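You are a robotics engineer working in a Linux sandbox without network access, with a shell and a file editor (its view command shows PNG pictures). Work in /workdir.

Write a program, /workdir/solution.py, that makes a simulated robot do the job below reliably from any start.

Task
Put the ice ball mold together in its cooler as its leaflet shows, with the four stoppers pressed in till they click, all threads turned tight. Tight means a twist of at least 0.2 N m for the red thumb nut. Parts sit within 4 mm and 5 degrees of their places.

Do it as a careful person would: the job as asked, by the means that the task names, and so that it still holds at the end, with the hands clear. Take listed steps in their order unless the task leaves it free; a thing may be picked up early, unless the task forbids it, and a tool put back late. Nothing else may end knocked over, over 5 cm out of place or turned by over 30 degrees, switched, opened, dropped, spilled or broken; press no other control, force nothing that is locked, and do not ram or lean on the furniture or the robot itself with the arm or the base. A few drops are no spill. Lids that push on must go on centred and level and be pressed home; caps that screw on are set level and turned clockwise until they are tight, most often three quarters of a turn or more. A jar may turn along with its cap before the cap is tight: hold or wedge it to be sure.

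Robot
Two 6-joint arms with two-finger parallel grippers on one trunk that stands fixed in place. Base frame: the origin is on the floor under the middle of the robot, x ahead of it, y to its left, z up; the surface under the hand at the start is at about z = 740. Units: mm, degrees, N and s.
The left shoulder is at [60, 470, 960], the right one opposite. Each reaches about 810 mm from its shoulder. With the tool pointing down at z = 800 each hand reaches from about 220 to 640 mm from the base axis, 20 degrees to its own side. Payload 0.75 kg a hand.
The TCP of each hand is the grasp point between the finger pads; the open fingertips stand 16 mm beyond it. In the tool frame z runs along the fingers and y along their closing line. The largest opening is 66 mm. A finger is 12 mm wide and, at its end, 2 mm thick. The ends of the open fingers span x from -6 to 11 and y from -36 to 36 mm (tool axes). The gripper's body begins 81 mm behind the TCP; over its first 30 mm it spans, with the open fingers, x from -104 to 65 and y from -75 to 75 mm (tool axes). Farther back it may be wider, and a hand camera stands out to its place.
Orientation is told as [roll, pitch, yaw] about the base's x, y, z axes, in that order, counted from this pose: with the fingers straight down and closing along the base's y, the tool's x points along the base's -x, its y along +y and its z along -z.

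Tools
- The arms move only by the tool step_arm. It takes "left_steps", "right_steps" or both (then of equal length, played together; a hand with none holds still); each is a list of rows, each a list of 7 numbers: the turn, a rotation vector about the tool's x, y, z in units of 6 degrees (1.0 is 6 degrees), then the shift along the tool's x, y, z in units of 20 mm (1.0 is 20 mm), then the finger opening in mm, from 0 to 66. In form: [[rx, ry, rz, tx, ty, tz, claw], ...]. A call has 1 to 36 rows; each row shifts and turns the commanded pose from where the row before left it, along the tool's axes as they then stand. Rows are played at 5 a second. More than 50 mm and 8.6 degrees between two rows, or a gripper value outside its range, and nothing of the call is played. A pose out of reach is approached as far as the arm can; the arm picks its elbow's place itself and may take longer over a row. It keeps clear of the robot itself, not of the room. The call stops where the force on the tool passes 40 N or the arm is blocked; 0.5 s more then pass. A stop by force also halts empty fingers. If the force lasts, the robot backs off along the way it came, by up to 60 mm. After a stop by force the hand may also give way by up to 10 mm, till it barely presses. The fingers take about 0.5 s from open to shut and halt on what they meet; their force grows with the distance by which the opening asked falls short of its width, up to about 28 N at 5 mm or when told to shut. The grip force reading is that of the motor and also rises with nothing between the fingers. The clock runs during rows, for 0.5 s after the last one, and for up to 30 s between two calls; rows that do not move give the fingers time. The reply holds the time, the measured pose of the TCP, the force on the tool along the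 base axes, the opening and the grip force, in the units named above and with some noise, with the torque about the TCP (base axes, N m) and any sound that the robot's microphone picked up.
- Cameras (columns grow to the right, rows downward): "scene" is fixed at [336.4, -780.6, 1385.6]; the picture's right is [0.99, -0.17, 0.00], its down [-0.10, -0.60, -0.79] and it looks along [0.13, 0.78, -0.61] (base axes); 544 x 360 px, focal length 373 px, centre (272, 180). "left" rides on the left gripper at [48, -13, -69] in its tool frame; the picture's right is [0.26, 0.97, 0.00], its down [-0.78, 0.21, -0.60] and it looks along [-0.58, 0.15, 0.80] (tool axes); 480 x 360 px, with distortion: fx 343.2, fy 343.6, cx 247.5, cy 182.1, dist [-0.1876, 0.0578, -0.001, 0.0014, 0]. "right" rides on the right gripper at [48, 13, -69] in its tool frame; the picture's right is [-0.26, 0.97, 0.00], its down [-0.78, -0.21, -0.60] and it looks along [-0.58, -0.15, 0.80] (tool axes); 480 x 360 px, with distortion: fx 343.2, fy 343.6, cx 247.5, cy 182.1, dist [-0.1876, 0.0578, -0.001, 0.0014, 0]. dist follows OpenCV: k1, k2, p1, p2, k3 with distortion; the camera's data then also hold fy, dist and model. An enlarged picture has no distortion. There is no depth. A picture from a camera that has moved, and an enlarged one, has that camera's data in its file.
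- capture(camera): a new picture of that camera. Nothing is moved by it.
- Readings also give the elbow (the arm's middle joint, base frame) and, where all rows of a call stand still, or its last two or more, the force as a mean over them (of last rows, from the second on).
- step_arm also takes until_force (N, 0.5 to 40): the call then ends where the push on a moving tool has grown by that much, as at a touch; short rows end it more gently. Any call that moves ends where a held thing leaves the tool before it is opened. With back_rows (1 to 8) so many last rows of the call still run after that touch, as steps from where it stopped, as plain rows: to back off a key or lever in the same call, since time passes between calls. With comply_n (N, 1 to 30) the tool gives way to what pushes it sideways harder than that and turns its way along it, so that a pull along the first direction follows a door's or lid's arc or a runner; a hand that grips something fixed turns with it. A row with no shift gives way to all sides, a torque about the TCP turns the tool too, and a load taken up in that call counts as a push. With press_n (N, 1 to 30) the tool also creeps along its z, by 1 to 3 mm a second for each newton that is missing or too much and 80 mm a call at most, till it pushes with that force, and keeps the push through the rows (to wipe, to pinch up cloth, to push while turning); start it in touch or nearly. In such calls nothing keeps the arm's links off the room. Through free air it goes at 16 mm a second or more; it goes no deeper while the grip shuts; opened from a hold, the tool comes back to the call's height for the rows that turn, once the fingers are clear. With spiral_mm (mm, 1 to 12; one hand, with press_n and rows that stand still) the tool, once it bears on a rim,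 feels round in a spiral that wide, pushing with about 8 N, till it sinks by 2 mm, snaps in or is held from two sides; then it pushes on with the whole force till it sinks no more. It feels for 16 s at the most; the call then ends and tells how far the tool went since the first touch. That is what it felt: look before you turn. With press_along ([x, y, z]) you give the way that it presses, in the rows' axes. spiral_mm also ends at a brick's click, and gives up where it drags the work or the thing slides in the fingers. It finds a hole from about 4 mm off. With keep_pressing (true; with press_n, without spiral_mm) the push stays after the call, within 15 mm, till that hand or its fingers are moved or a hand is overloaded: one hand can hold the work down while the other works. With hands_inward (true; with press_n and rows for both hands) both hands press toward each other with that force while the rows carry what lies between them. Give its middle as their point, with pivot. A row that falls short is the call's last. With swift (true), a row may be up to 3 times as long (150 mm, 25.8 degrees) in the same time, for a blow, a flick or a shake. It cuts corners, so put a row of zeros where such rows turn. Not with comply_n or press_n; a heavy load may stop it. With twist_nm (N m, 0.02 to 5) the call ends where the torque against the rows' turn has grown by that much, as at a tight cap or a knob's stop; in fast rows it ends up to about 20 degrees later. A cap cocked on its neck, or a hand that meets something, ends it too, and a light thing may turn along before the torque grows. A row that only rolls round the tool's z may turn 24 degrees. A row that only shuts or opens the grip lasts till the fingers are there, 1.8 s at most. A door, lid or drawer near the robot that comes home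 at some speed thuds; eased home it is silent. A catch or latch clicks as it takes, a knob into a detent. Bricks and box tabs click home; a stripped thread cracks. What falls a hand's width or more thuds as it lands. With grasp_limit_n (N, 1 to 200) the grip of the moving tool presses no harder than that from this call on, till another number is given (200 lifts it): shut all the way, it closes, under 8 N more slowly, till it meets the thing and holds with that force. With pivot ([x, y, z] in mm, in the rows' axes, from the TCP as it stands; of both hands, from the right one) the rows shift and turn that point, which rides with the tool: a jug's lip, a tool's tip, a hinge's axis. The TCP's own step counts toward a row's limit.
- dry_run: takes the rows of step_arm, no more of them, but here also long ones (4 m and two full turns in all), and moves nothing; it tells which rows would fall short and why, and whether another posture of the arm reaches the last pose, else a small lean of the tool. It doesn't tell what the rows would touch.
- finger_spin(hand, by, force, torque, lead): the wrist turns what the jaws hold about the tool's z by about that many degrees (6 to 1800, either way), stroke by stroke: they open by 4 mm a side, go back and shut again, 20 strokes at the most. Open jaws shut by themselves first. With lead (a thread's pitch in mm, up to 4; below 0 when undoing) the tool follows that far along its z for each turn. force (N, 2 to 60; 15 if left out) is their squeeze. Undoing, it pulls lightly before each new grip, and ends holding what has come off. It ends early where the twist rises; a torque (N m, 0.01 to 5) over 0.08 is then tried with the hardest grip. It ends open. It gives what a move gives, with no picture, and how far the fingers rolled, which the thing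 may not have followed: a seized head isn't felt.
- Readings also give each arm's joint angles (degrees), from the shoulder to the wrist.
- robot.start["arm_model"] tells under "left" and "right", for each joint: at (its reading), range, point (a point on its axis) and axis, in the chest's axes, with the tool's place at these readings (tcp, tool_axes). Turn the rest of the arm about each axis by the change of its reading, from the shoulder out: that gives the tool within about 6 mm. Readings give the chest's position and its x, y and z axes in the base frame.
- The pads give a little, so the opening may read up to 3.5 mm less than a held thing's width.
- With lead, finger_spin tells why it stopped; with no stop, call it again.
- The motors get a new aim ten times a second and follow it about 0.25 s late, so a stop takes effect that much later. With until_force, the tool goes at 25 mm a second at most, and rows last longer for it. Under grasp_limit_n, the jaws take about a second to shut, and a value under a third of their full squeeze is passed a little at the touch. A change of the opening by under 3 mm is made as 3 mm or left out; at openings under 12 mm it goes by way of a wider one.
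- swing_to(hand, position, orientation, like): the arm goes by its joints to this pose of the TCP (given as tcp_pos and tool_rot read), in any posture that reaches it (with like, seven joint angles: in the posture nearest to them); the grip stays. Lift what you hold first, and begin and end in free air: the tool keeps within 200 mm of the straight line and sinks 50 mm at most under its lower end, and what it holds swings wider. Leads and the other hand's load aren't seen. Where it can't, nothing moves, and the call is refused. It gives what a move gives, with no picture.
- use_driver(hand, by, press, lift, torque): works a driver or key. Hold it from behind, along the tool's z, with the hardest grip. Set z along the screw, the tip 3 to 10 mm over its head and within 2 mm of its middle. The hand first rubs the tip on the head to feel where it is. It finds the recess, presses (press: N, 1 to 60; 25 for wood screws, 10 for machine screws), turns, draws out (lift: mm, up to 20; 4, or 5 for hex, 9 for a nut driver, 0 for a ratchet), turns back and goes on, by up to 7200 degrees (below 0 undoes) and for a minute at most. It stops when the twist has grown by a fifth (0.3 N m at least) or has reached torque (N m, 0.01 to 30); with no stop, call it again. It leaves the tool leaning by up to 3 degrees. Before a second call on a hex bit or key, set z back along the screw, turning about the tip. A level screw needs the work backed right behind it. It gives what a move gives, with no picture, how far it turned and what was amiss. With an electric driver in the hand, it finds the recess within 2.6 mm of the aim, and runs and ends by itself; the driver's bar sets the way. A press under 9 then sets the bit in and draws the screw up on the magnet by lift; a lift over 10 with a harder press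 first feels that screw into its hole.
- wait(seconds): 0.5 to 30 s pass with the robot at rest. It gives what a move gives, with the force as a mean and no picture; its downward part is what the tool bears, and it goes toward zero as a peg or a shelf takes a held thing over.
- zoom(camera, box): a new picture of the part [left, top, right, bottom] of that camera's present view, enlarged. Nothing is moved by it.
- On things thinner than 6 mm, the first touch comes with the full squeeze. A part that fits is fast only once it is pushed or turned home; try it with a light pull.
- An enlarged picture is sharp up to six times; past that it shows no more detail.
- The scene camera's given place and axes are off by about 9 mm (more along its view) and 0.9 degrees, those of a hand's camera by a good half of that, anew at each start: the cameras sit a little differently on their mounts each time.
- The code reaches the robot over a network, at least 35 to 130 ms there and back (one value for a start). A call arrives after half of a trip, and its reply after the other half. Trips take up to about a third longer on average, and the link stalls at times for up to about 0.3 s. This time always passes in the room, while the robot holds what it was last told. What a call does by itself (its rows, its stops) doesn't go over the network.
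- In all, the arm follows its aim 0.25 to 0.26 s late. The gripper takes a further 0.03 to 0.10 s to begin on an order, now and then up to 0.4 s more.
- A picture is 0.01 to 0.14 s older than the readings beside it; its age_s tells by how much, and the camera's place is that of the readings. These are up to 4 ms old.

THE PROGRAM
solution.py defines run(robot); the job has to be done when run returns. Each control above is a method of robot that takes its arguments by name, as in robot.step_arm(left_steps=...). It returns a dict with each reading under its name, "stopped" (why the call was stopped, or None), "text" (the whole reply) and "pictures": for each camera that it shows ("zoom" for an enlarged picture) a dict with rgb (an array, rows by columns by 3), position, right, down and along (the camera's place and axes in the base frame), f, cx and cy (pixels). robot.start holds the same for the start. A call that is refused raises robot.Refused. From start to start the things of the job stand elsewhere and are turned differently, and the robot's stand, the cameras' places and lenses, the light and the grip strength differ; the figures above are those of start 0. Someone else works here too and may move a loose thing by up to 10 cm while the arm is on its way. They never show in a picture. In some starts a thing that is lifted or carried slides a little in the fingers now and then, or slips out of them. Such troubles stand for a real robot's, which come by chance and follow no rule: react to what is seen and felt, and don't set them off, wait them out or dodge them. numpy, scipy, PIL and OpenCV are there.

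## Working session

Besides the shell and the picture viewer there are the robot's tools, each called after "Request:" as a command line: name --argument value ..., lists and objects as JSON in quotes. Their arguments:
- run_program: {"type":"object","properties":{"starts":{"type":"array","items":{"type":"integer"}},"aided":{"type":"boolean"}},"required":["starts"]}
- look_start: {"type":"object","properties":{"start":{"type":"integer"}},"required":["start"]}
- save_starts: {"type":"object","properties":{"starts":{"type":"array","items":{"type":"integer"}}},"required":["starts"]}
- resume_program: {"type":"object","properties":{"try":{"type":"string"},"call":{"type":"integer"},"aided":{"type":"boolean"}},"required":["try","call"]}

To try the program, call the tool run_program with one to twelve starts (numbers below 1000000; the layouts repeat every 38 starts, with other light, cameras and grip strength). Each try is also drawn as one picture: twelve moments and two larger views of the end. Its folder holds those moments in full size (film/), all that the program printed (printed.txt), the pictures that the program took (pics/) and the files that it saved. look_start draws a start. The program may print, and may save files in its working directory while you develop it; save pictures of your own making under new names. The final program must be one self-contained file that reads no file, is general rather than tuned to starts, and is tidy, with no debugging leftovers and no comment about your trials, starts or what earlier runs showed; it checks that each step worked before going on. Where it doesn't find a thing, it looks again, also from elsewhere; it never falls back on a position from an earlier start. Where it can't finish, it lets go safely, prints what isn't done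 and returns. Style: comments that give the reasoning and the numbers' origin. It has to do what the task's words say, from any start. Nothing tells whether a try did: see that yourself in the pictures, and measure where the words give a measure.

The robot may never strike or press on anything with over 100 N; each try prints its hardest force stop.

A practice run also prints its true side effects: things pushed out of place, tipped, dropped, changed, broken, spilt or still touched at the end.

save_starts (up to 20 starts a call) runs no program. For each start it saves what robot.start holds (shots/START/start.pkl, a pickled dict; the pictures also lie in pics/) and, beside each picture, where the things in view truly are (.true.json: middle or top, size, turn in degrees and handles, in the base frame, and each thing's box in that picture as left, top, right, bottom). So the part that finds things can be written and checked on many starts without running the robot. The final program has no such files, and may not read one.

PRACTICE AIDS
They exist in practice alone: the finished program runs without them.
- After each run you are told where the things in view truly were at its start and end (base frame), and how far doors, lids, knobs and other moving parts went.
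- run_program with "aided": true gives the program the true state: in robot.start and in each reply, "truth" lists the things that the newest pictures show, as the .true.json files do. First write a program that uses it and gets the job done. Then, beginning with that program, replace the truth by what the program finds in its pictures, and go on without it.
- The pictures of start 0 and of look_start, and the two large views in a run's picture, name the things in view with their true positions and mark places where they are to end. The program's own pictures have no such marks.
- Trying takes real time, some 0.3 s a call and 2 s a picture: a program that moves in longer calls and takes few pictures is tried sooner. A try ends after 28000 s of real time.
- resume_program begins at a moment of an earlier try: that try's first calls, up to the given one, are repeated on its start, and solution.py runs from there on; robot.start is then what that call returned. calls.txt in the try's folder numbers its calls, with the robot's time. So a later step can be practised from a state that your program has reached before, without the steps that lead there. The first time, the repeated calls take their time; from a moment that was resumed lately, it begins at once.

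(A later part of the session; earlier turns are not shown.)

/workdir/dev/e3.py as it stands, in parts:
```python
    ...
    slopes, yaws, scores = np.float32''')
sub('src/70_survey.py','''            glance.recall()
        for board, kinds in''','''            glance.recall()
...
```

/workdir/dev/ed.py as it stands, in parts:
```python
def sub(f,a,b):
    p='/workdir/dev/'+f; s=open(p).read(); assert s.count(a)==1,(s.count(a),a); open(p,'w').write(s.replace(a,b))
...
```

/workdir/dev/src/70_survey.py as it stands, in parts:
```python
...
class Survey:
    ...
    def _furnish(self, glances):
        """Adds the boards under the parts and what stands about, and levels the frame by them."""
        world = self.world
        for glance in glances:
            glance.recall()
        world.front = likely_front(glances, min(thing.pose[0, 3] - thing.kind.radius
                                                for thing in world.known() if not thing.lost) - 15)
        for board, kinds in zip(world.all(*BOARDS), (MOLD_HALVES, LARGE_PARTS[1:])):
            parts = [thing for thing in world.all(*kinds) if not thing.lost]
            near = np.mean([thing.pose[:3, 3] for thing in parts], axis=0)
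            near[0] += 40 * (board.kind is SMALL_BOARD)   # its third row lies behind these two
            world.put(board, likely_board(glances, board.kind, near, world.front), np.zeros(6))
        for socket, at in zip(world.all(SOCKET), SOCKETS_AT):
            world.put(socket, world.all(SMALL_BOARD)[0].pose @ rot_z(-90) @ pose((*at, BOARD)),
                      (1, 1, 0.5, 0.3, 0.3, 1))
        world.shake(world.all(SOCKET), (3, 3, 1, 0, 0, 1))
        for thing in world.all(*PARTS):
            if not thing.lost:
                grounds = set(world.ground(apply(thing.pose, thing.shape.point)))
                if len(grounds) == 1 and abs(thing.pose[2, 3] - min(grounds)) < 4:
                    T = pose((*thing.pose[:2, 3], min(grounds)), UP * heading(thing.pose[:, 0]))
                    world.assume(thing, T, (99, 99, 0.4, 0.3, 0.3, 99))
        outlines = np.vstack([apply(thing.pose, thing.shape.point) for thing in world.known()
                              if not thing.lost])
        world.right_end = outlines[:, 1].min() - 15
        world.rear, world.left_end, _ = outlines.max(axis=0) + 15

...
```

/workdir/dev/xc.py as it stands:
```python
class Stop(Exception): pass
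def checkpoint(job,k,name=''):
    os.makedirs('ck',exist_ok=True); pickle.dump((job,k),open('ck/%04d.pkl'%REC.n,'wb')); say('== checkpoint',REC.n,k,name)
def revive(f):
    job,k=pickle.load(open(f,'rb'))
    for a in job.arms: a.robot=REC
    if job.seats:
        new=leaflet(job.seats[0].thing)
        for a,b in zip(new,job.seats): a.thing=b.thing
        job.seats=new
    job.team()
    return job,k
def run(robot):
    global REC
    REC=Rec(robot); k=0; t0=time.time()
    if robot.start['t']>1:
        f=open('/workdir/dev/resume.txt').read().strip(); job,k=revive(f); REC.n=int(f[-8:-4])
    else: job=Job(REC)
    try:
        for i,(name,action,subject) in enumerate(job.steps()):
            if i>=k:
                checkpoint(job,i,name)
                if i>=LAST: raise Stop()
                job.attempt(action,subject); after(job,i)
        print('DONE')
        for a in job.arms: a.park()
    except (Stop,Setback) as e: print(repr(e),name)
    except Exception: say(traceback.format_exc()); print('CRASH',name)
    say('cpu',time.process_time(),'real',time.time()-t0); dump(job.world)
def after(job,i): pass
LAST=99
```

```bash
cd /workdir/dev; cat src/80_plan.py
```

```text
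# ----------------------------------------------------------------------------
# Choosing a hand and a grip.
# ----------------------------------------------------------------------------

# The pads close on a point at `height` on the part's axis, `depth` behind the fingertips. The
# part is `width` thick there, and gives by up to `give` under the `force`, of which 200 means
# all there is. The hand may pitch about the closing line by up to `pitch`, and that line lies
# across the part's axis unless it is turned `endwise` by a right angle. A hand that comes
# `askew` by some angle turns a light part into line as it closes.
Grip = namedtuple("Grip", "height depth width opening pitch force give endwise askew", defaults=(200, 0, 0, 0))
GRIPS = {COOLER: Grip(40, 8, 12.6, 34, 45),     # by a wall
         PAN: Grip(19, 8, 11.2, 30, 40),        # by its tab
         CARRIER: Grip(26, 8, 13.2, 30, 35),    # by its post
         CUP: Grip(24, 4, 56, 63, 30, 12, 15),
         DOME: Grip(38.5, 4, 16, 28, 35),       # by its neck
         PLATE: Grip(17.5, 7, 11.4, 24, 40),    # by its tab
         NUT: Grip(11, 5, 25.8, 36, 30),
         STOPPER: Grip(16.5, 4, 16, 24, 180, 200, 5),
         HOOD: Grip(112, 7, 31.4, 50, 35)}      # by its knob
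# These serve only to lay a part down in a handier way.
SPARE_GRIPS = {CUP: [Grip(17, 4, 56, 65, 180, 12, 15)],
               DOME: [Grip(11, 4, 56, 65, 180, 12, 15)],
               NUT: [Grip(10.5, 4, 25.8, 36, 180)],
               STOPPER: [Grip(11.5, 3, 23, 32, 5, endwise=angle) for angle in (90, -90)]
               + [Grip(16, 3, 16, 26, 180, 200, 5, askew=angle) for angle in (22, -22)]}
COOLER_WALL = 78.7

# Where both hands reach into the cooler nearly upright, if the table comes that near.
WORKPLACE = np.array([345.0, 20.0])

# The arm takes the thing from the pose `start` to `goal`, with the tool at `hold` in its axes.
Plan = namedtuple("Plan", "cost arm thing grip hold start goal")


def hold_of(grip, pitch):
    """The tool's pose in a part's axes."""
    return (pose(UP * grip.height) @ rot_x(grip.endwise) @ rot_y(-pitch) @ FINGERS_DOWN
            @ pose((-PADS[0], 0, grip.depth - FINGERTIP)))


def approach_of(grip, hold):
    """The same before the fingers close."""
    return hold @ pose(PADS) @ rot_z(grip.askew) @ pose(-PADS)


def backed(T, distance):
    return T @ pose((0, 0, -distance))


def crowding(room):
    """The cost of a clearance. As a last resort a fingertip may wedge in where 2 mm are lacking."""
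    return 4 / min(room, 20) - 0.2 if room > 0.5 else 10 - 4 * room if room > -2 else np.inf


@lru_cache(maxsize=None)
def holds_of(kind, grip, pitch):
    """The holds with some pitch, each with the cost of how near the part itself comes to the hand."""
    fingers = np.vstack([finger_skin(grip.opening, side, grip.width) for side in (1, -1)])
    skin = np.vstack([fingers[fingers[:, 2] <= FINGERTIP - 25], *HAND_BODY])
    spins = range(0, kind.period, 15) if kind in (CARRIER, HOOD) else (0,)
    holds = [rot_z(spin) @ hold_of(grip, pitch) for spin in spins]
    return [(crowding(kind.shape.distance(apply(hold, skin)).min()), hold) for hold in holds]


def nearest_twin(kind, T, like):
    """Of the poses in which a kind looks as at T, the one that is turned most like another."""
    R = inv(T) @ like
    yaw = heading((R[0, 0] + R[1, 1], R[1, 0] - R[0, 1]))
    return T @ rot_z(yaw - wrap(yaw, kind.period) if kind.period else yaw)


class Planner:
    """Weighs grips by the strain on the arm and by the room that they leave."""

    def __init__(self, world, arms):
        self.world, self.arms = world, arms

    def cheapest(self, arm, thing, grip, options, limit):
        """Takes (extra cost, tool poses, result) options; returns the best (cost, result)."""
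        best = (limit, None)
        rated = [(extra + max(arm.strain(poses[0]), arm.strain(poses[-1])), poses, result)
                 for extra, poses, result in options if extra < limit]
        for cost, poses, result in sorted(rated, key=lambda one: one[0]):
            if cost >= best[0]:
                break
            for T in poses:
                skin = arm.skin(T, (grip.opening, grip.width - grip.give), False)
                room, lowest = self.world.room(skin, (thing,)), skin[skin[:, 2].argmin()]
                cost += np.inf if room < 0.5 and lowest[2] < self.world.ground(lowest) else crowding(room)
                if cost >= best[0]:
                    break
            else:
                best = (cost, result)
        return best

    @staticmethod
    def twins(kind, T, hold):
        """The poses that look like T and leave the hand above the part, each with a cost.

        Pads that don't close level would first push the part into the table.
        """
        for twin in (T @ rot_z(yaw) for yaw in range(0, 360, kind.period or 15)):
            tool = twin @ hold
            if tool[2, 2] < -0.55:
                yield 30 * tool[2, 1] ** 2, tool, twin

    def best_pick(self, arm, thing, grip, hold, start, limit):
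        """A grasp much like one that has failed costs more, so that another gets its turn."""
        options = [(cost + sum(3 * (norm(difference(T, U)) < 14) for U in self.world.failed_grasps),
                    [T, backed(T, 12), backed(T, 35), raised(T, 22)], twin)
                   for cost, T, twin in self.twins(thing.kind, start, approach_of(grip, hold))]
        return self.cheapest(arm, thing, grip, options, limit)

    def best_put(self, arm, thing, grip, hold, goals, entry, limit):
        options = [(extra + cost, [T, raised(T, entry + 15)], twin) for extra, goal in goals
                   for cost, T, twin in self.twins(thing.kind, goal, hold)]
        return self.cheapest(arm, thing, grip, options, limit)

    def transfer(self, thing, grip, goals, entry, best=None):
        """A better Plan, if there is one, that takes a thing to a goal from `entry` mm above it.

        `goals` holds a list of (cost, pose) for each arm.
        """
        for arm in self.arms:
            def slant(pitch):
                leans = (0, 0) if grip.endwise else (lean_of(thing.pose), lean_of(goals[arm][0][1]))
                return sum((abs(pitch) - lean) ** 2 for lean in leans) / 40 ** 2 + abs(grip.askew) / 7

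            holds = [(slant(pitch) + cost, hold) for pitch in range(-grip.pitch, grip.pitch + 1, 5)
                     if goals[arm] and slant(pitch) < 6.5 for cost, hold in holds_of(thing.kind, grip, pitch)]
            for cost, hold in sorted(holds, key=lambda one: one[0]):
                limit = (best.cost if best else 40) - cost
                if limit <= 0:
                    break
                pick_cost, start = self.best_pick(arm, thing, grip, hold, thing.pose, limit)
                put_cost, goal = self.best_put(arm, thing, grip, hold, goals[arm] * (start is not None),
                                               entry, limit - pick_cost)
                if goal is not None:
                    best = Plan(cost + pick_cost + put_cost, arm, thing, grip, hold, start, goal)
        return best

    def to_seat(self, things, seat):
        """The best Plan that brings one of some things straight to a seat, or None."""
        best, goals = None, dict.fromkeys(self.arms, [(0, raised(seat.pose(), seat.stop / 2))])
        for thing in things:
            best = self.transfer(thing, GRIPS[seat.kind], goals, seat.rims[0], best)
        return best

    def free_spots(self, arm, thing):
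        """Up to four handy poses for standing a thing clear of the cooler's lane, well apart, with costs."""
        world, kind, cooler = self.world, thing.kind, self.world.all(COOLER)[0].pose[:3, 3]
        # Small parts get room to lie any way round, and to roll a little.
        outer = kind.radius + (16 if kind in SMALL_PARTS else 3)
        rings = [kind.body.outline(radius)[0][::3] for radius in np.arange(outer, 4, -12)]
        ignored, options, spots = [thing] + world.all(*BOARDS), [], []
        for yaw in (0, 90) if kind.period else (0,):
            half_x, half_y, _ = apply(rot_z(yaw), rings[0]).max(axis=0)
            for x, y in product(np.arange(world.front + max(half_x, 60), world.rear, 10),
                                np.arange(world.right_end, world.left_end - half_y + 30, 10)):
                point = np.array([x, y, TABLE])
                cost = ((norm((point - SHOULDER[arm.hand])[:2]) - 450) / 90) ** 2 + norm(point - cooler) / 300
                if cost < 5 and abs(y - cooler[1]) > COOLER.radius + half_y + 25:
                    options.append((cost, x, y, yaw))
        for cost, x, y, yaw in sorted(options):
            if len(spots) > 3 and cost + 1.5 > spots[3][0]:
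                break
            T = pose((x, y, world.ground((x, y, TABLE))), UP * yaw)
            rivals = [one for one in spots if norm(difference(one[1], T)) < 45]
            bar = min([one[0] for one in rivals], default=np.inf)
            area = apply(T, np.vstack(rings))
            if cost + 1.5 < bar and (world.ground(area) == T[2, 3]).all():
                room = world.room_from_things(area + UP * 6, ignored, world.room(area + UP * 20, ignored))
                if room > 3 and cost + 30 / room < bar:
                    spots = [one for one in spots if norm(difference(one[1], T)) >= 45]
                    spots = sorted(spots + [(cost + 30 / room, T)], key=lambda one: one[0])
        return spots[:4]

    def resting_poses(self, arm, thing, spots, rest):
        """Poses with costs. A part on its side has to lie so that it can be taken slantwise from its top."""
        (tilt, height), grip = rest, GRIPS[thing.kind]
        if not tilt:
            return spots
        poses = [(cost, raised(T, height) @ rot_z(way) @ rot_y(tilt) @ pose(-thing.shape.middle))
                 for cost, T in spots for way in range(0, 360, 30)]
        poses = [(cost + 2 * min(self.best_pick(arm, thing, grip, hold_of(grip, pitch), T, 10)[0]
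                                 for pitch in (-50, 50)), T) for cost, T in poses]
        return sorted(poses, key=lambda one: one[0])[:4]

    def to_free_spot(self, things):
        """The best Plan that lays one of some things down where it is easy to take, or None."""
        kind, best = things[0].kind, None
        for rest in kind.rests:
            for thing in things:
                goals = {arm: self.resting_poses(arm, thing, self.free_spots(arm, thing), rest)
                         for arm in self.arms}
                for grip in [GRIPS[kind]] + SPARE_GRIPS.get(kind, []):
                    best = self.transfer(thing, grip, goals, 10, best)
            if best or kind is STOPPER:
                return best
        return None

    def put_aside(self, arm):
        """The best pose in which to lay down what a hand holds: on a free spot, or else where it was."""
        thing, plan = arm.load, arm.plan
        spots = self.free_spots(arm, thing)
        goals = [goal for rest in thing.kind.rests for goal in self.resting_poses(arm, thing, spots, rest)]
        goal = self.best_put(arm, thing, plan.grip, inv(thing.pose), goals, 10, 60)[1]
        return plan.start @ plan.hold @ thing.pose if goal is None else goal

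    def awkwardness(self, x, y):
        """A cost for working with the cooler's middle at a point, and the rods side by side along y."""
        def strain(arms, aside, height, leans):
            point = (x, y + aside, TABLE + height)
            return min(arm.strain(tool_pose(point, bearing(arm.hand, point), lean))
                       for arm in arms for lean in leans)

        # The right hand carries the hood above the rods, and the left one brings the nuts.
        # To turn a nut, one of them has to stand upright over it.
        right, left = self.arms
        cost = strain([right], 0, 265, (15, 32))
        for aside in (ROD_AT[0], -ROD_AT[0]):
            cost += strain([left], aside, 170, (0, 25)) + strain(self.arms, aside, 165, (0,))
        too_near_the_edge = max(self.world.front + COOLER.radius + 10 - x, 0)
        return cost + (too_near_the_edge / 12) ** 2 + (norm(WORKPLACE - (x, y)) / 100) ** 2

    def way_between(self, things):
        """The cost of the best place that the cooler can slide to between some things, and the way there."""
        cooler = self.world.all(COOLER)[0]
        points = np.vstack([apply(thing.pose, thing.shape.point[::3]) for thing in things])
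        (x0, y0, z), half = cooler.pose[:3, 3], COOLER.radius
        left, spans, best = points[:, 1] > y0, [], (np.inf, 0, y0)
        for x in np.arange(x0, min(self.world.front + half - 25, x0 - 1), -5):
            abreast = abs(points[:, 0] - x) < half + 10
            low = points[abreast & ~left, 1].max(initial=-300) + half
            high = points[abreast & left, 1].min(initial=300) - half
            margin = min(12, (high - low) / 2)
            if margin < 3:
                break
            spans.append((x, low + margin, high - margin))
            for y in np.linspace(*spans[-1][1:], int((high - low - 2 * margin) / 10) + 1):
                best = min(best, (self.awkwardness(x, y), len(spans), y))
        cost, count, y = best
        square = nearest_twin(COOLER, np.eye(4), cooler.pose)
        return cost, [pose((x, np.clip(y, low, high), z)) @ square for x, low, high in spans[:count]]

    def lane(self):
        """The way for the cooler, and the parts that are worth clearing out of it first."""
        world = self.world
        parts = [thing for thing in world.known() if thing.kind in PARTS[1:]]
        cost, way = self.way_between(world.all(*BOARDS) + parts)
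        free_cost, free_way = self.way_between(world.all(*BOARDS))
        obstacles = [thing for thing in parts if any(
            COOLER.body.radius_of(apply(inv(T) @ thing.pose, thing.shape.point[::3])).min() < COOLER.radius + 4
            for T in free_way)]
        return way, obstacles if cost > free_cost + 3 else []

    def slide(self, way):
        """The best Plan that takes the cooler by a wall and along that way, or None."""
        cooler, best = self.world.all(COOLER)[0], None
        options = []
        for wall, aside, flip, pitch in product(range(0, 360, 90), (0, -40, 40), (0, 180), range(-45, 46, 5)):
            hold = rot_z(wall) @ pose((aside, COOLER_WALL, 0)) @ rot_z(flip) @ hold_of(GRIPS[COOLER], pitch)
            T = cooler.pose @ hold
            # A pull that misses the middle would twist the wall in the fingers.
            lever = T[1, 3] - cooler.pose[1, 3]
            options.append(((pitch / 30) ** 2 + (lever / 45) ** 2,
                            [T, backed(T, 35)] + [U @ hold for U in way[4::8] + way[-1:]], hold))
        for arm in self.arms:
            cost, hold = self.cheapest(arm, cooler, GRIPS[COOLER], options, best.cost if best else 40)
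            if hold is not None:
                best = Plan(cost, arm, cooler, GRIPS[COOLER], hold, cooler.pose, way[-1])
        return best
```

```bash
cd /workdir/dev; cat src/85_handle.py src/87_fasten.py
```

```text
# ----------------------------------------------------------------------------
# Taking and setting down.
# ----------------------------------------------------------------------------

# Somebody may move a thing by up to 10 cm. These (x, y, yaw) cover that for the cooler.
FAR_SHIFTS = [(x, y, yaw) for x, y in product(range(-90, 91, 30), repeat=2) for yaw in (-20, 0, 20)
              if np.hypot(x, y) < 115]


class Handler:
    """Picks and places under the eyes of both cameras."""

    def __init__(self, world, arms):
        self.world, self.arms = world, arms

    def confirm(self, arm, thing):
        """Looks at a thing; tells whether it is about where it was."""
        glance = arm.look(self.world.middle(thing), 3 * thing.shape.reach + 15)
        return thing.seen or glance.recover(thing)

    def take(self, plan):
        """Closes a hand on a thing, checking on the way that nobody has moved it."""
        world, arm, thing, grip = self.world, plan.arm, plan.thing, plan.grip
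        approach = approach_of(grip, plan.hold)

        def grasp():
            return nearest_twin(thing.kind, thing.pose, plan.start) @ approach

        def still_there():
            return self.confirm(arm, thing) and norm(difference(grasp(), plan.start @ approach)) < 12

        far = arm.pulled_in(backed(grasp(), 60 + thing.kind.radius))
        arm.opening = WIDE_OPEN
        arm.travel(far)
        there = still_there()
        if there:
            arm.opening = float(grip.opening)
            arm.glide(backed(grasp(), 22 + grip.depth), 12, rest=2)
            there = still_there()
            # From close by, too little of a large part's outline may show to be sure of it.
            if not thing.seen and thing.kind in LARGE_PARTS:
                arm.glide(far, 20, rest=2)
                there = still_there()
        if not there:
            thing.misses = 0 if thing.seen else 3
            raise Setback(f"the {thing} isn't where it was")
        play = (grip.opening - grip.width) / 2
        arm.settle(backed(grasp(), 18 + grip.depth), min(play / 3, 1.2))
        for push in (0, 3, 6):
            arm.glide(grasp(), 5, push=push)
            if arm.pose[2, 3] < grasp()[2, 3] + 3:
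                break
        else:
            world.failed_grasps.append(grasp())
            raise Setback(f"the fingers don't get down beside the {thing}")
        arm.settle(grasp(), 1.0, tries=2)
        arm.grip(0, grip.force)
        say('   took', thing, 'gap', arm.gap, difference(arm.pose, grasp()))
        if not grip.width - grip.give - 4.5 < arm.gap < grip.width + 2.5:
            world.failed_grasps.append(grasp())
            thing.misses, thing.may_have_tipped = 3, thing.kind is not COOLER
            raise Setback(f"the fingers didn't close on the {thing}")
        # The pads centre the part and square it along their closing line.
        ideal = inv(plan.hold)
        shift = carried(PADS - ideal[:3, 3]) @ difference(inv(arm.pose) @ grasp() @ ideal, ideal)
        local = nudged(ideal, carried(ideal[:3, 3] - PADS) @ (shift * (1, 0, 1, 0, 1, 0)))
        world.put(thing, local, SLIDE, holder=arm.hand)
        arm.load, arm.plan = thing, plan
        if grip.give:
            # The pads themselves give by 1.3 mm.
            thing.shape = Shape(*thing.shape.sweeps, squash=min((arm.gap + 1.3) / grip.width, 1))

    def check_load(self, arm):
        """Measures anew how the part lies in the fingers."""
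        if arm.gap > 5:
            self.world.shake([arm.load], SLIDE)
            self.confirm(arm, arm.load)
            say('   load', arm.load, arm.load.seen, 'gap', arm.gap, difference(arm.load.pose, inv(arm.plan.hold)))
            arm.play([], rest=1)
        if arm.gap < 5:
            raise Setback(f"the {arm.load} slipped out of the fingers")

    def lift(self, arm):
        """Raises a part straight out of its place, and above all that is round it in the cooler."""
        world, height = self.world, 22
        if world.covers(world.stack()[0], world.middle(arm.load)):
            top = max(thing.pose[2, 3] + thing.shape.height for thing in world.stack())
            height = max(height, top + 6 - apply(world.where(arm.load), arm.load.shape.point)[:, 2].min())
        arm.glide(arm.pulled_in(raised(arm.pose, height)), 6, rest=2)
        self.check_load(arm)

    def watch(self, arm):
        """Posts the idle hand at its own side of the cooler, to see what the load hides."""
        point = self.world.all(COOLER)[0].pose[:3, 3] + UP * 80
        T = next(arm.viewpoints(point, 400, slant=55, roll=0), None)
        if T is None:
            arm.park()
        elif norm(difference(T, arm.pose)) > 30:
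            arm.opening = WIDE_OPEN
            arm.travel(T)

    def compare(self, arm, thing, place):
        """Has both cameras look at a part and its place; tells whether one saw the part."""
        point = (self.world.middle(thing) + place) / 2
        width = 2.4 * thing.shape.reach + norm(self.world.middle(thing) - place) + 15
        seen = set()
        for one in (arm.other, arm):
            glance = one.look(point, width)
            if thing.holder and thing.misses and thing not in seen:
                glance.recover(thing)
            seen |= {other for other in self.world.things if other.seen}
            say('    ', one.hand, 'sees', thing.seen, sum(t.seen for t in self.world.stack()), '/', len(self.world.stack()))
        if not seen & set(self.world.stack()) and arm.other.look().follow_stack(FAR_SHIFTS):
            raise Setback("the cooler has been moved")
        return thing in seen

    def insert(self, plan, seat):
        """Lowers the held part into a seat. Where it stands up on a rim, it lifts and aims anew."""
        world, arm, thing = self.world, plan.arm, plan.thing

        def target(height):
            return raised(nearest_twin(thing.kind, seat.pose(), plan.goal) @ inv(thing.pose), height)

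        arm.travel(arm.pulled_in(target(seat.rims[0] + 22)))
        self.watch(arm.other)
        self.check_load(arm)
        self.compare(arm, thing, seat.pose()[:3, 3])
        for rim, bottom in zip(seat.rims, [rim + 4 for rim in seat.rims[1:]] + [seat.stop]):
            for attempt in range(5):
                arm.glide(target(rim + 4))
                arm.settle(target(rim + 4), 1.2, thing.pose[:3, 3])
                world.shake([thing], SLIDE * (1 if attempt else 0.3))
                self.compare(arm, thing, seat.pose()[:3, 3])
                if arm.gap < 5:
                    raise Setback(f"the {thing} slipped out of the fingers")
                arm.settle(target(rim + 3), seat.play, thing.pose[:3, 3])
                say('   above', difference(world.where(thing), target(rim + 3) @ thing.pose))
                top, aside = self._corner_first(arm, target, rim) if seat.kind in SQUARE_PARTS else (rim - 3.5, 0 * UP)
                if self._descend(arm, target, top, bottom, aside, seat.stop) < bottom + seat.drop:
                    break
                world.jostle()
                arm.glide(raised(arm.pose, 4))
            else:
                raise Setback(f"the {thing} doesn't go into its place")

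    def _corner_first(self, arm, target, rim):
        """Dips one corner of a square part into the cooler, nudges it against both walls there,
        and levels it. That finds the opening from 4 mm off, where a level part has 1.3 mm.

        Returns the height that the part then has, and its shift toward that corner.
        """
        def dipped(corner, height, shift, tilt):
            T = target(height) @ arm.load.pose
            low = pose(arm.load.kind.radius * corner)
            return (T @ pose(shift * corner) @ low @ pose(rotvec=tilt * unit(np.cross(UP, corner)))
                    @ inv(arm.load.pose @ low))

        corner = min((np.array([x, y, 0.0]) for x, y in product((1, -1), repeat=2)),
                     key=lambda one: arm.strain(dipped(one, rim + 3, -2.5, 7)))
        arm.glide(dipped(corner, rim + 3, -2.5, 7), 5)
        arm.settle(dipped(corner, rim + 3, -2.5, 7), 1.0, arm.load.pose[:3, 3])
        for shift, tilt in ((-2.5, 7), (2.8, 7), (2.3, 0)):
            arm.glide(dipped(corner, rim - 7.5, shift, tilt), 3)
            say('   corner', corner, difference(arm.pose, dipped(corner, rim - 7.5, shift, tilt)), (target(0) @ arm.load.pose)[:2, :3] @ corner)
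        self.world.jostle(2)
        return rim - 11, (target(0) @ arm.load.pose)[:3, :3] @ corner * 1.8

    def _descend(self, arm, target, top, bottom, aside, stop):
        """Goes down in short steps, so that the soft arm never presses more than a few newtons.

        Returns the height that the part gets to.
        """
        for share in np.linspace(1, 0, int(max(top - bottom, 0) / 12) + 2):
            height = bottom + share * (top - bottom)
            T = pose(share * aside) @ target(height)
            for push in (0, 3, 6):
                arm.glide(T, 3, push=push)
                lag = arm.pose[2, 3] - T[2, 3]
                say('   down', round(height, 1), push, difference(self.world.where(arm.load), T @ arm.load.pose))
                if lag < (1.8 if height > stop else -1):
                    break
            if lag > 1.8:
                break
        return height + lag

    def set_down(self, arm, goal):
        """Lays the held part on a free spot."""
        thing = arm.load
        arm.travel(arm.pulled_in(raised(goal @ inv(thing.pose), 25)))
        self.check_load(arm)
        T = goal @ inv(thing.pose)
        arm.glide(raised(T, 6), 6)
        arm.settle(raised(T, 6), 1.2)
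        arm.glide(T, 3, push=2)
        self.let_go(arm)
        if not self.confirm(arm, thing):
            thing.misses, thing.may_have_tipped = 3, True

    def give_up_for_lost(self, arm):
        """Notes that a part has left the fingers; it will lie about straight below them."""
        world, thing = self.world, arm.load
        T = world.where(thing)
        T = raised(T, world.first_hit(T[:3, 3] + UP * 10, -UP)[2] - T[2, 3])
        world.put(thing, T, (15, 15, 10, 15, 15, 15))
        thing.shape, thing.misses, thing.may_have_tipped = thing.kind.shape, 3, True
        arm.load = None

    def let_go(self, arm, back=30):
        """Opens the fingers a little, and fully once they are drawn off far enough for that."""
        thing, arm.load = arm.load, None
        if thing:
            self.world.put(thing, self.world.where(thing), (2, 2, 2, 3, 3, 2))
            thing.shape = thing.kind.shape
        arm.grip(arm.plan.grip.opening if thing else max(arm.opening, min(arm.gap + 10, WIDE_OPEN)))
        ways = [arm.pulled_in(raised(backed(arm.pose, back / 2), up)) for up in np.arange(back / 2, 90, 10)]
        arm.glide(next((T for T in ways if self.world.room(arm.skin(T, (arm.gap, WIDE_OPEN), False), ()) > 5),
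                       ways[-1]))
        arm.grip(WIDE_OPEN)

    @staticmethod
    def back_off(arm):
        arm.glide(arm.pulled_in(raised(arm.pose, 25)), 12)


# ----------------------------------------------------------------------------
# Turning the nuts and pressing the stoppers.
# ----------------------------------------------------------------------------

# A nut sinks by 1 mm a turn. The wrist's own friction reads about 0.05 N m, so a reading of
# 0.3 leaves a margin over the 0.2 N m that the task calls tight.
THREAD_PITCH, TIGHT_READING = 1.0, 0.3

# The middle of the shut fingers' ends, in tool axes.
TIP = np.array([3.85, 0.0, FINGERTIP])


class Fastener:
    """Works on parts that are in their seats, with a hand that stands upright over them."""

    def __init__(self, world, arms, handler):
        self.world, self.arms, self.handler = world, arms, handler

    @staticmethod
    def over(arm, thing, height, roll, point, lean=0):
        """The tool pose that puts a point of the tool at a height on a part's axis."""
        place = thing.pose[:3, 3] + UP * height
        return tool_pose(place, bearing(arm.hand, place), lean, roll) @ pose(-np.asarray(point))

    def approach(self, seat, opening, height, rolls, point, leans=(0,)):
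        """Brings the arm that reaches best over a seat; returns it and its pose for any roll."""
        thing = seat.thing

        def cost(option):
            arm, lean = option
            return (lean / 5) ** 2 + max(arm.strain(raised(self.over(arm, thing, height, roll, point, lean), up))
                                         for roll in rolls for up in (0, 15))

        arm, lean = best = min(product(self.arms, leans), key=cost)
        if cost(best) == np.inf:
            raise Setback(f"no hand can stand upright over the {thing}")

        def place(roll=rolls[0]):
            return self.over(arm, thing, height, roll, point, lean)

        self.handler.watch(arm.other)
        arm.opening = float(opening)
        arm.travel(arm.pulled_in(raised(place(), 25)))
        self.height_of(arm, seat)
        arm.settle(arm.pulled_in(raised(place(), 25)), 3.0)
        return arm, place

    def height_of(self, arm, seat):
        """Measures how far a part still stands above its place."""
        thing = seat.thing
        self.world.jostle()
        self.world.shake([thing], (0.3, 0.3, 1, 0.3, 0.3, 1))
        if not self.handler.compare(arm, thing, seat.pose()[:3, 3]):
            self.handler.confirm(arm, thing)
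        say('   height', thing, seat.miss(thing))
        return seat.miss(thing)[1]

    def run_down(self, seat):
        """Spins a nut down its rod in a light grip, to just short of the plate.

        A nut that bore on the plate before the other one is down would tip it. The last joint's
        axis runs near the edge of the pads, where a round thing gets squeezed out. So the nut
        is taken deep, where they are wider, and 1 mm off the axis, which the carrier's play allows.
        """
        opening = GRIPS[NUT].opening
        arm, place = self.approach(seat, opening, 19.5, (-150, 150), (1, 0, 0))
        heights = [seat.miss(seat.thing)[1]]
        arm.glide(raised(place(), -heights[-1]), 5)
        while heights[-1] > 0.6 and not (len(heights) > 3 and heights[-4] - heights[-1] < 0.6):
            angle = min(300, 360 * (heights[-1] - 0.2) / THREAD_PITCH)
            arm.settle(raised(place(), -heights[-1]), 0.7)
            arm.grip(0, 8)
            arm.roll(angle)
            arm.grip(opening)
            arm.roll(-angle)
            heights.append(self.height_of(arm, seat))
        self.handler.back_off(arm)
        if heights[-1] > 2:
            raise Setback("the thumb nut doesn't run down its rod")

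    def wrench(self, seat):
        """One stroke on a nut in the hardest grip; tells whether it was tight from the start.

        On a tight nut the pads slip from flute to flute at about 0.5 N m, which the thread
        bears. A nut that only sticks for a moment doesn't keep the twist up for long.
        """
        rolls, twists = range(-60, 45, 8), []
        arm, place = self.approach(seat, GRIPS[NUT].opening, 19, (rolls[0], rolls[-1]), (2.5, 0, 0))
        arm.glide(place(), 5)
        arm.settle(place(), 0.5)
        arm.grip(0)
        tight = False
        for roll in rolls[1:]:
            arm.glide(place(roll), rest=0, push=2)
            twists.append(arm.twist)
            tight = len(twists) >= 6 and np.median(twists[-6:]) > 0.18 and max(twists[-6:]) > TIGHT_READING
            if tight:
                break
        say('   wrench', np.array(twists))
        arm.grip(GRIPS[NUT].opening)
        self.handler.back_off(arm)
        return tight and len(twists) == 6

    def tighten(self, seats):
        """Takes the nuts in turn until each holds, since one gets slack as the other draws down."""
        holding = 0
        for seat in seats * 10:
            holding = holding + 1 if self.wrench(seat) else 0
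            if holding == len(seats):
                return
        raise Setback("the thumb nuts don't get tight")

    def press(self, seat):
        """Pushes a part home with the shut fingertips, harder and harder until it clicks.

        The hood goes home without a click, so it gets the whole push.
        """
        arm, place = self.approach(seat, 0, seat.kind.shape.height, (0,), TIP, leans=range(0, 21, 5))
        arm.glide(raised(place(), 6), 5)
        arm.settle(raised(place(), 6), 0.8)
        arm.heard.clear()
        # A push fit takes up to 25 N, and about three quarters of the push arrive.
        with suppress(Setback):
            for push in range(6, 55, 6):
                arm.glide(place(), 3, push=push)
                say('   press', push, difference(arm.pose, place())[:3], arm.reply[arm.hand + '_ft_force'])
                if arm.heard or arm.reply[arm.hand + "_ft_force"][2] > 31:
                    break
        self.handler.back_off(arm)
        arm.grip(WIDE_OPEN)
        # A loose stopper stands 1.3 mm higher than one that is home, and a loose hood 3 mm.
        if self.height_of(arm, seat) > (1.0 if arm.heard or seat.kind is HOOD else 0.55):
            raise Setback(f"the {seat.kind} doesn't go home")
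```

```bash
cd /workdir/dev; cat src/90_job.py
```

```text
# ----------------------------------------------------------------------------
# The job, in the leaflet's order.
# ----------------------------------------------------------------------------


class Seat:
    """A part's place, counted from the part that it sits on.

    The part has to get past `rims`, so many mm above the place, where it may be `play` mm off
    to the side. The hand lowers it to `stop` mm above the place, but may let go of it `drop` mm
    before that, since it is past the rims by then.
    """

    def __init__(self, kind, under, offset, rims, play, drop=0.0, stop=0.0):
        self.kind, self.under, self.offset = kind, under, offset
        self.rims, self.play, self.drop, self.stop = rims, play, drop, stop
        self.thing = None

    def pose(self):
        """Level, and with x along the rods."""
        return self.under.taken_pose() @ pose(self.offset)

    def miss(self, thing):
        """How far a part lies aside of the place, above it, and turned from it."""
        step = difference(nearest_twin(self.kind, thing.pose, self.pose()), self.pose())
        return np.array([norm(step[:2]), step[2], norm(step[3:])])

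    def holds(self, thing):
        """Well within the task's 4 mm and 5 degrees. Nuts and stoppers get straight when fastened."""
        aside, above, turn = self.miss(thing)
        return aside < 2.5 and -5 < above < 2.5 + self.stop and turn < (8 if self.stop else 3.5)

    def taken_pose(self):
        T = self.thing.pose
        if self.under:
            T = nearest_twin(self.kind, T, self.pose())
        return pose(T[:3, 3], UP * heading(T[:, 0]))


def leaflet(cooler):
    """The seats in the order of the leaflet's steps, beginning with the cooler itself."""
    base = Seat(COOLER, None, None, [], 0)
    base.thing = cooler
    pan = Seat(PAN, base, (0, 0, 10), [46], 1.2, 12)
    carrier = Seat(CARRIER, base, (0, 0, 40), [16], 1.2, 5)
    cups = [Seat(CUP, carrier, (sx * MOLD_AT[0], sy * MOLD_AT[1], 1), [5], 0.5, 2.8)
            for sx, sy in product((-1, 1), repeat=2)]
    domes = [Seat(DOME, cup, (0, 0, 29), [7], 0.5, 3.3) for cup in cups]
    plate = Seat(PLATE, carrier, (0, 0, 61), [21], 0.5, 5)
    nuts = [Seat(NUT, carrier, (s * ROD_AT[0], 0, 66.4), [15.6], 0.4, 3, stop=9) for s in (1, -1)]
    stoppers = [Seat(STOPPER, dome, (0, 0, 36), [9], 0.4, 2.5, stop=4) for dome in domes]
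    hood = Seat(HOOD, base, (0, 0, 48), [82, 8], 0.6, 3, stop=3)
    return [base, pan, carrier, *cups, *domes, plate, *nuts, *stoppers, hood]


class Job:
    def __init__(self, robot):
        self.world = World()
        self.arms = [Arm(robot, self.world, hand) for hand in ("right", "left")]
        self.arms[0].other, self.arms[1].other = self.arms[::-1]
        self.seats, self.workplace = [], None
        self.team()

    def team(self):
        self.survey = Survey(self.world, self.arms)
        self.planner = Planner(self.world, self.arms)
        self.handler = Handler(self.world, self.arms)
        self.fastener = Fastener(self.world, self.arms, self.handler)

    def look_round(self, _):
        world = self.world
        if not self.seats:
            self.survey.first_look()
            self.seats = leaflet(world.all(COOLER)[0])
        self.survey.find(PARTS, world.all(SOCKET)[2].pose[:3, 3])

    def loose(self, kind):
        """The parts of a kind that are still to be seated, after a search for those that are lost."""
        world = self.world
        lost = world.missing(kind, UP)
        if lost:
            self.survey.find((kind,), (world.all(SOCKET)[2] if lost.pose is None else lost).pose[:3, 3])
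        things = [thing for thing in world.all(kind) if not (thing.lost or thing.seated)]
        if not things:
            raise DeadEnd(f"no {kind} is to be found")
        return things

    def pick_up(self, plan):
        arm, cooler = plan.arm, self.seats[0].thing
        say('plan', plan.thing, arm.hand, round(plan.cost, 1), plan.thing.pose[:3, 3], round(lean_of(plan.thing.pose)), 'lean', round(180 - lean_of(plan.start @ plan.hold)), round(180 - lean_of(plan.goal @ plan.hold)), 'to', plan.goal[:3, 3], plan.grip.endwise)
        if min(SIDE[arm.hand] * (T[1, 3] - cooler.pose[1, 3]) for T in (plan.start, plan.goal)) < -70:
            arm.other.park()
        else:
            self.handler.watch(arm.other)
        self.handler.take(plan)
        self.handler.lift(arm)

    def move_aside(self, things):
        """Lays one of these down where it is out of the way and easy to take; tells whether it could."""
        plan = self.planner.to_free_spot(things)
        if plan:
            self.pick_up(plan)
            self.handler.set_down(plan.arm, plan.goal)
        return bool(plan)

    def fetch_cooler(self, _):
        """Slides the cooler to where both hands reach into it."""
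        world, (cooler,) = self.world, self.loose(COOLER)
        for _ in range(4):
            way, obstacles = self.planner.lane()
            obstacles = sorted(obstacles, key=lambda thing: thing.kind.radius)[:1]
            if not (obstacles and self.move_aside(obstacles)):
                break
        plan = way and self.planner.slide(way)
        if not plan:
            raise Setback("the cooler can't be brought nearer")
        arm = plan.arm
        arm.other.park()
        self.handler.take(plan)
        stations = [arm.pose] + [raised(T @ inv(cooler.pose), 0.5) for T in way]
        arm.play([world.joints_for(arm.hand, T) for A, B in zip(stations, stations[1:])
                  for T in between(A, B, 7)], rest=1)
        # Under the drag the soft arm stops about 10 mm short.
        arm.learn(stations[-1])
        arm.glide(stations[-1])
        self.handler.let_go(arm, 50)
        arm.aim_known = False
        T = nearest_twin(COOLER, cooler.pose, rot_z(90))
        world.put(cooler, pose((*T[:2, 3], TABLE), UP * heading(T[:, 0])), (3, 3, 0.3, 0.1, 0.1, 2))
        arm.view(world.middle(cooler), 350)
        if not self.handler.confirm(arm, cooler):
            cooler.misses = 3
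            raise Setback("the cooler hasn't come along")
        self.workplace = cooler.pose
        say('   cooler at', cooler.pose[:3, 3], heading(cooler.pose[:, 0]), 'front', world.front)

    def fill(self, seat):
        """Brings a part into a seat. One that lies awkwardly is first laid down in a better way."""
        world, handler, cooler = self.world, self.handler, self.seats[0].thing
        if world.stack() == [cooler] and (cooler.lost or norm(difference(cooler.pose, self.workplace)) > 12):
            self.fetch_cooler(None)
        for stage in range(4):
            things = self.loose(seat.kind)
            # What has fallen into the cooler would be in the way of the others.
            things = [thing for thing in things if world.covers(cooler, world.middle(thing))] or things
            if seat.holds(things[0]):
                return self.book(seat, things[0])
            plan = self.planner.to_seat(things, seat)
            if stage == 3 or (plan and plan.cost < 12 + 15 * stage) or not self.move_aside(things):
                break
        if not plan:
            for thing in things:
                thing.misses, thing.may_have_tipped = 3, True
            raise Setback(f"no hand can bring a {seat.kind} to its place")
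        arm, thing = plan.arm, plan.thing
        self.pick_up(plan)
        handler.insert(plan, seat)
        handler.let_go(arm)
        world.jostle()
        world.shake([thing], (0, 0, seat.stop / 3, 0, 0, 0))
        if not (handler.compare(arm, thing, seat.pose()[:3, 3])
                or (arm.view(world.middle(thing), 170 + 1.8 * thing.shape.reach) and handler.confirm(arm, thing))):
            thing.misses, thing.may_have_tipped = 3, True
        say('   rests', thing.lost, seat.miss(thing))
        if thing.lost or not seat.holds(thing):
            raise Setback(f"the {thing} doesn't sit in its place")
        return self.book(seat, thing)

    def book(self, seat, thing):
        seat.thing, thing.seated, thing.covered = thing, True, seat.kind is PAN
        self.world.assume(thing, nearest_twin(thing.kind, seat.pose(), thing.pose),
                          (0.8, 0.8, 99 if seat.stop else 0.3, 0.3, 0.3, 1), seat.under.thing)

    def free_hands(self):
        """After a setback: lays down what is still held, and opens the fingers clear of all things."""
        for arm in sorted(self.arms, key=lambda one: not one.load):
            if arm.load and arm.load.kind is not COOLER:
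                arm.play([], rest=5)
                if arm.gap > 5:
                    self.handler.lift(arm)
                    self.handler.set_down(arm, self.planner.put_aside(arm))
                else:
                    self.handler.give_up_for_lost(arm)
            if arm.opening < WIDE_OPEN:
                self.handler.let_go(arm)

    def steps(self):
        """What there is to do: for each step its name, its method and what that takes."""
        yield "finding the parts", self.look_round, None
        yield "fetching the cooler", self.fetch_cooler, None
        nuts, stoppers = ([seat for seat in self.seats if seat.kind is kind] for kind in SMALL_PARTS)
        for seat in self.seats[1:]:
            yield f"setting a {seat.kind} in its place", self.fill, seat
            if seat in nuts:
                yield "running a thumb nut down", self.fastener.run_down, seat
            if seat is nuts[-1]:
                yield "tightening the thumb nuts", self.fastener.tighten, nuts
            for one in stoppers if seat is stoppers[-1] else [seat] * (seat.kind is HOOD):
                yield f"pressing a {seat.kind} home", self.fastener.press, one

    def attempt(self, action, subject, tries=9):
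        """Does a step, and after a setback frees the hands and begins it anew."""
        for count in range(tries):
            try:
                if count:
                    self.free_hands()
                return action(subject)
            except Setback as trouble:
                say("SETBACK", trouble)
                if count == tries - 1 or isinstance(trouble, DeadEnd):
                    raise


def run(robot):
    job = Job(robot)
    for name, action, subject in job.steps():
        try:
            job.attempt(action, subject)
        except Setback as trouble:
            print(f"Not done: {name}, and the steps after it: {trouble}.")
            break
    else:
        print("The mold is together and the hood is on the cooler.")
    for arm in job.arms:
        with suppress(Setback):
            job.attempt(lambda one: job.free_hands() or one.park(), arm, tries=3)
```

```bash
cd /workdir/dev; cat t30.py; cat ed.py; cat st.py; cat lg; ls ../runs | tail -30; df -h /workdir | tail -1
```

```text
# replays first looks
from show import *
for a in sys.argv[1:]:
    r,s=a.split(':'); shots=[]
    for f in files(r,s,['0-60']):
        w,h,p=load(f)
        if w.rear is not None: break
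        shots.append((h,p,dict(w.joints))); w0=w
    q=Survey(w0,None)._digest(shots); w=w0; L=w.all(LARGE_BOARD)[0].pose; S=w.all(SMALL_BOARD)[0].pose
    print(s,'%.2f front %.0f'%(q,w.front),'L',(L[:2,3]-(w.front,0)).round(),round(heading(L[:,0])),'S',(S[:2,3]-(w.front,0)).round(),'near %.0f'%(min(t.pose[0,3]-t.kind.radius for t in w.all(*PARTS) if not t.lost)-w.front),flush=True)
def sub(f,a,b):
    p='/workdir/dev/'+f; s=open(p).read(); assert s.count(a)==1,(s.count(a),a); open(p,'w').write(s.replace(a,b))
def span(f,a,b,new):
    p='/workdir/dev/'+f; s=open(p).read(); i=s.index(a); j=s.index(b,i+1) if b else len(s); open(p,'w').write(s[:i]+new+s[j:])
# st.py RUN : per start, tries of each insert, the rest's miss, wrench strokes, final heights
import sys,glob,re,numpy as np
for d in sorted(glob.glob('/workdir/runs/%03d_start*'%int(sys.argv[1]))):
    out=[]; n=0; kind=''; W=[]; H=[]; press=False
    for l in open(d+'/log.txt'):
        if 'cpu ' in l: break
        if ' plan ' in l: n=0; kind=re.search(r'plan (.*?) (left|right)',l)[1].split()[-1][:3]
        if ' above ' in l: n+=1
        if ' rests ' in l:
            v=[float(x) for x in re.findall(r'-?\d+\.\d*',l.split('[')[1])]
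            z=v[1]-{'nut':5.9,'sto':1.3,'hoo':3}.get(kind,0)
            if n>1 or v[0]>1.3 or abs(z)>1 or v[2]>2: out.append('%s@%s x%d %s'%(kind,l.split()[0],n,v))
        if 'wrench' in l: v=[float(x) for x in re.findall(r'-?\d+\.\d*',l.split('[')[1])]; W.append('%d:%.2f'%(len(v),max(v)))
        if 'pressing' in l: press=True
        if press and 'height' in l: H.append(re.findall(r'-?\d+\.\d*',l.split('[')[1])[1])
        if 'SETBACK' in l: out.append('!'+l.split()[0]+l.split('SETBACK')[1][:60].strip('\n'))
        if 'unsettled' in l: out.append('uns@'+l.split()[0])
    print(d.split('start')[1],'; '.join(out),'\n     W',' '.join(W),'| H',' '.join(H[1::2]))
#!/bin/sh
# lg RUN START [pattern to drop]
grep -vE "sees|miss |down |load |try |height |press |above |stops so far|${3:-zzzz}" /workdir/runs/$(printf %03d $1)_start$2/log.txt | sed '/cpu /q' | cut -c1-190
034_start117
034_start127
034_start131
034_start142
034_start145
034_start8
035_start155
035_start156
035_start159
035_start164
035_start165
035_start167
035_start171
035_start173
035_start175
035_start177
035_start178
035_start188
036_start177
036_start190
036_start192
036_start194
036_start195
036_start196
036_start199
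036_start202
036_start203
036_start208
036_start214
036_start216
/dev/vda        252G  6.2G   75G   8% /
```

```bash
cd /workdir/dev; export OMP_NUM_THREADS=1 OPENBLAS_NUM_THREADS=1
python3 - <<'E'
from ed import *
sub('src/70_survey.py',"if not thing.lost) - 15)\n        for board","if not thing.lost))\n        for board")
E
sh build.sh xc.py
(time python3 t30.py 35:167 35:155 35:164 36:190 36:194 36:202) 2>&1 &
python3 t30.py 35:171 35:173 35:188 36:208 36:214 36:216; wait
```

```text
167 0.97 front 298 L [ 210. -380.] 90 S [214. 187.] near 12
171 0.95 front 240 L [ 227. -266.] 91 S [211. 290.] near 31
155 0.96 front 290 L [ 222. -370.] 90 S [213. 187.] near 33
173 0.96 front 246 L [ 193. -306.] 92 S [211. 245.] near 36
164 0.93 front 297 L [ 197. -218.] 91 S [205. 333.] near 42
188 0.97 front 292 L [ 216. -326.] 90 S [213. 240.] near 22
190 0.95 front 242 L [ 213. -256.] 90 S [190. 294.] near 59
208 0.85 front 250 L [ 193. -157.] 90 S [212. 394.] near 38
194 0.97 front 345 L [ 213. -276.] 90 S [196. 275.] near 59
214 0.92 front 296 L [ 217. -165.] 88 S [218. 388.] near 61
202 0.89 front 297 L [ 197. -218.] 91 S [205. 334.] near 42

real	0m21.476s
user	0m21.151s
sys	0m0.156s
216 0.92 front 290 L [ 213. -174.] 90 S [214. 391.] near 50
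```

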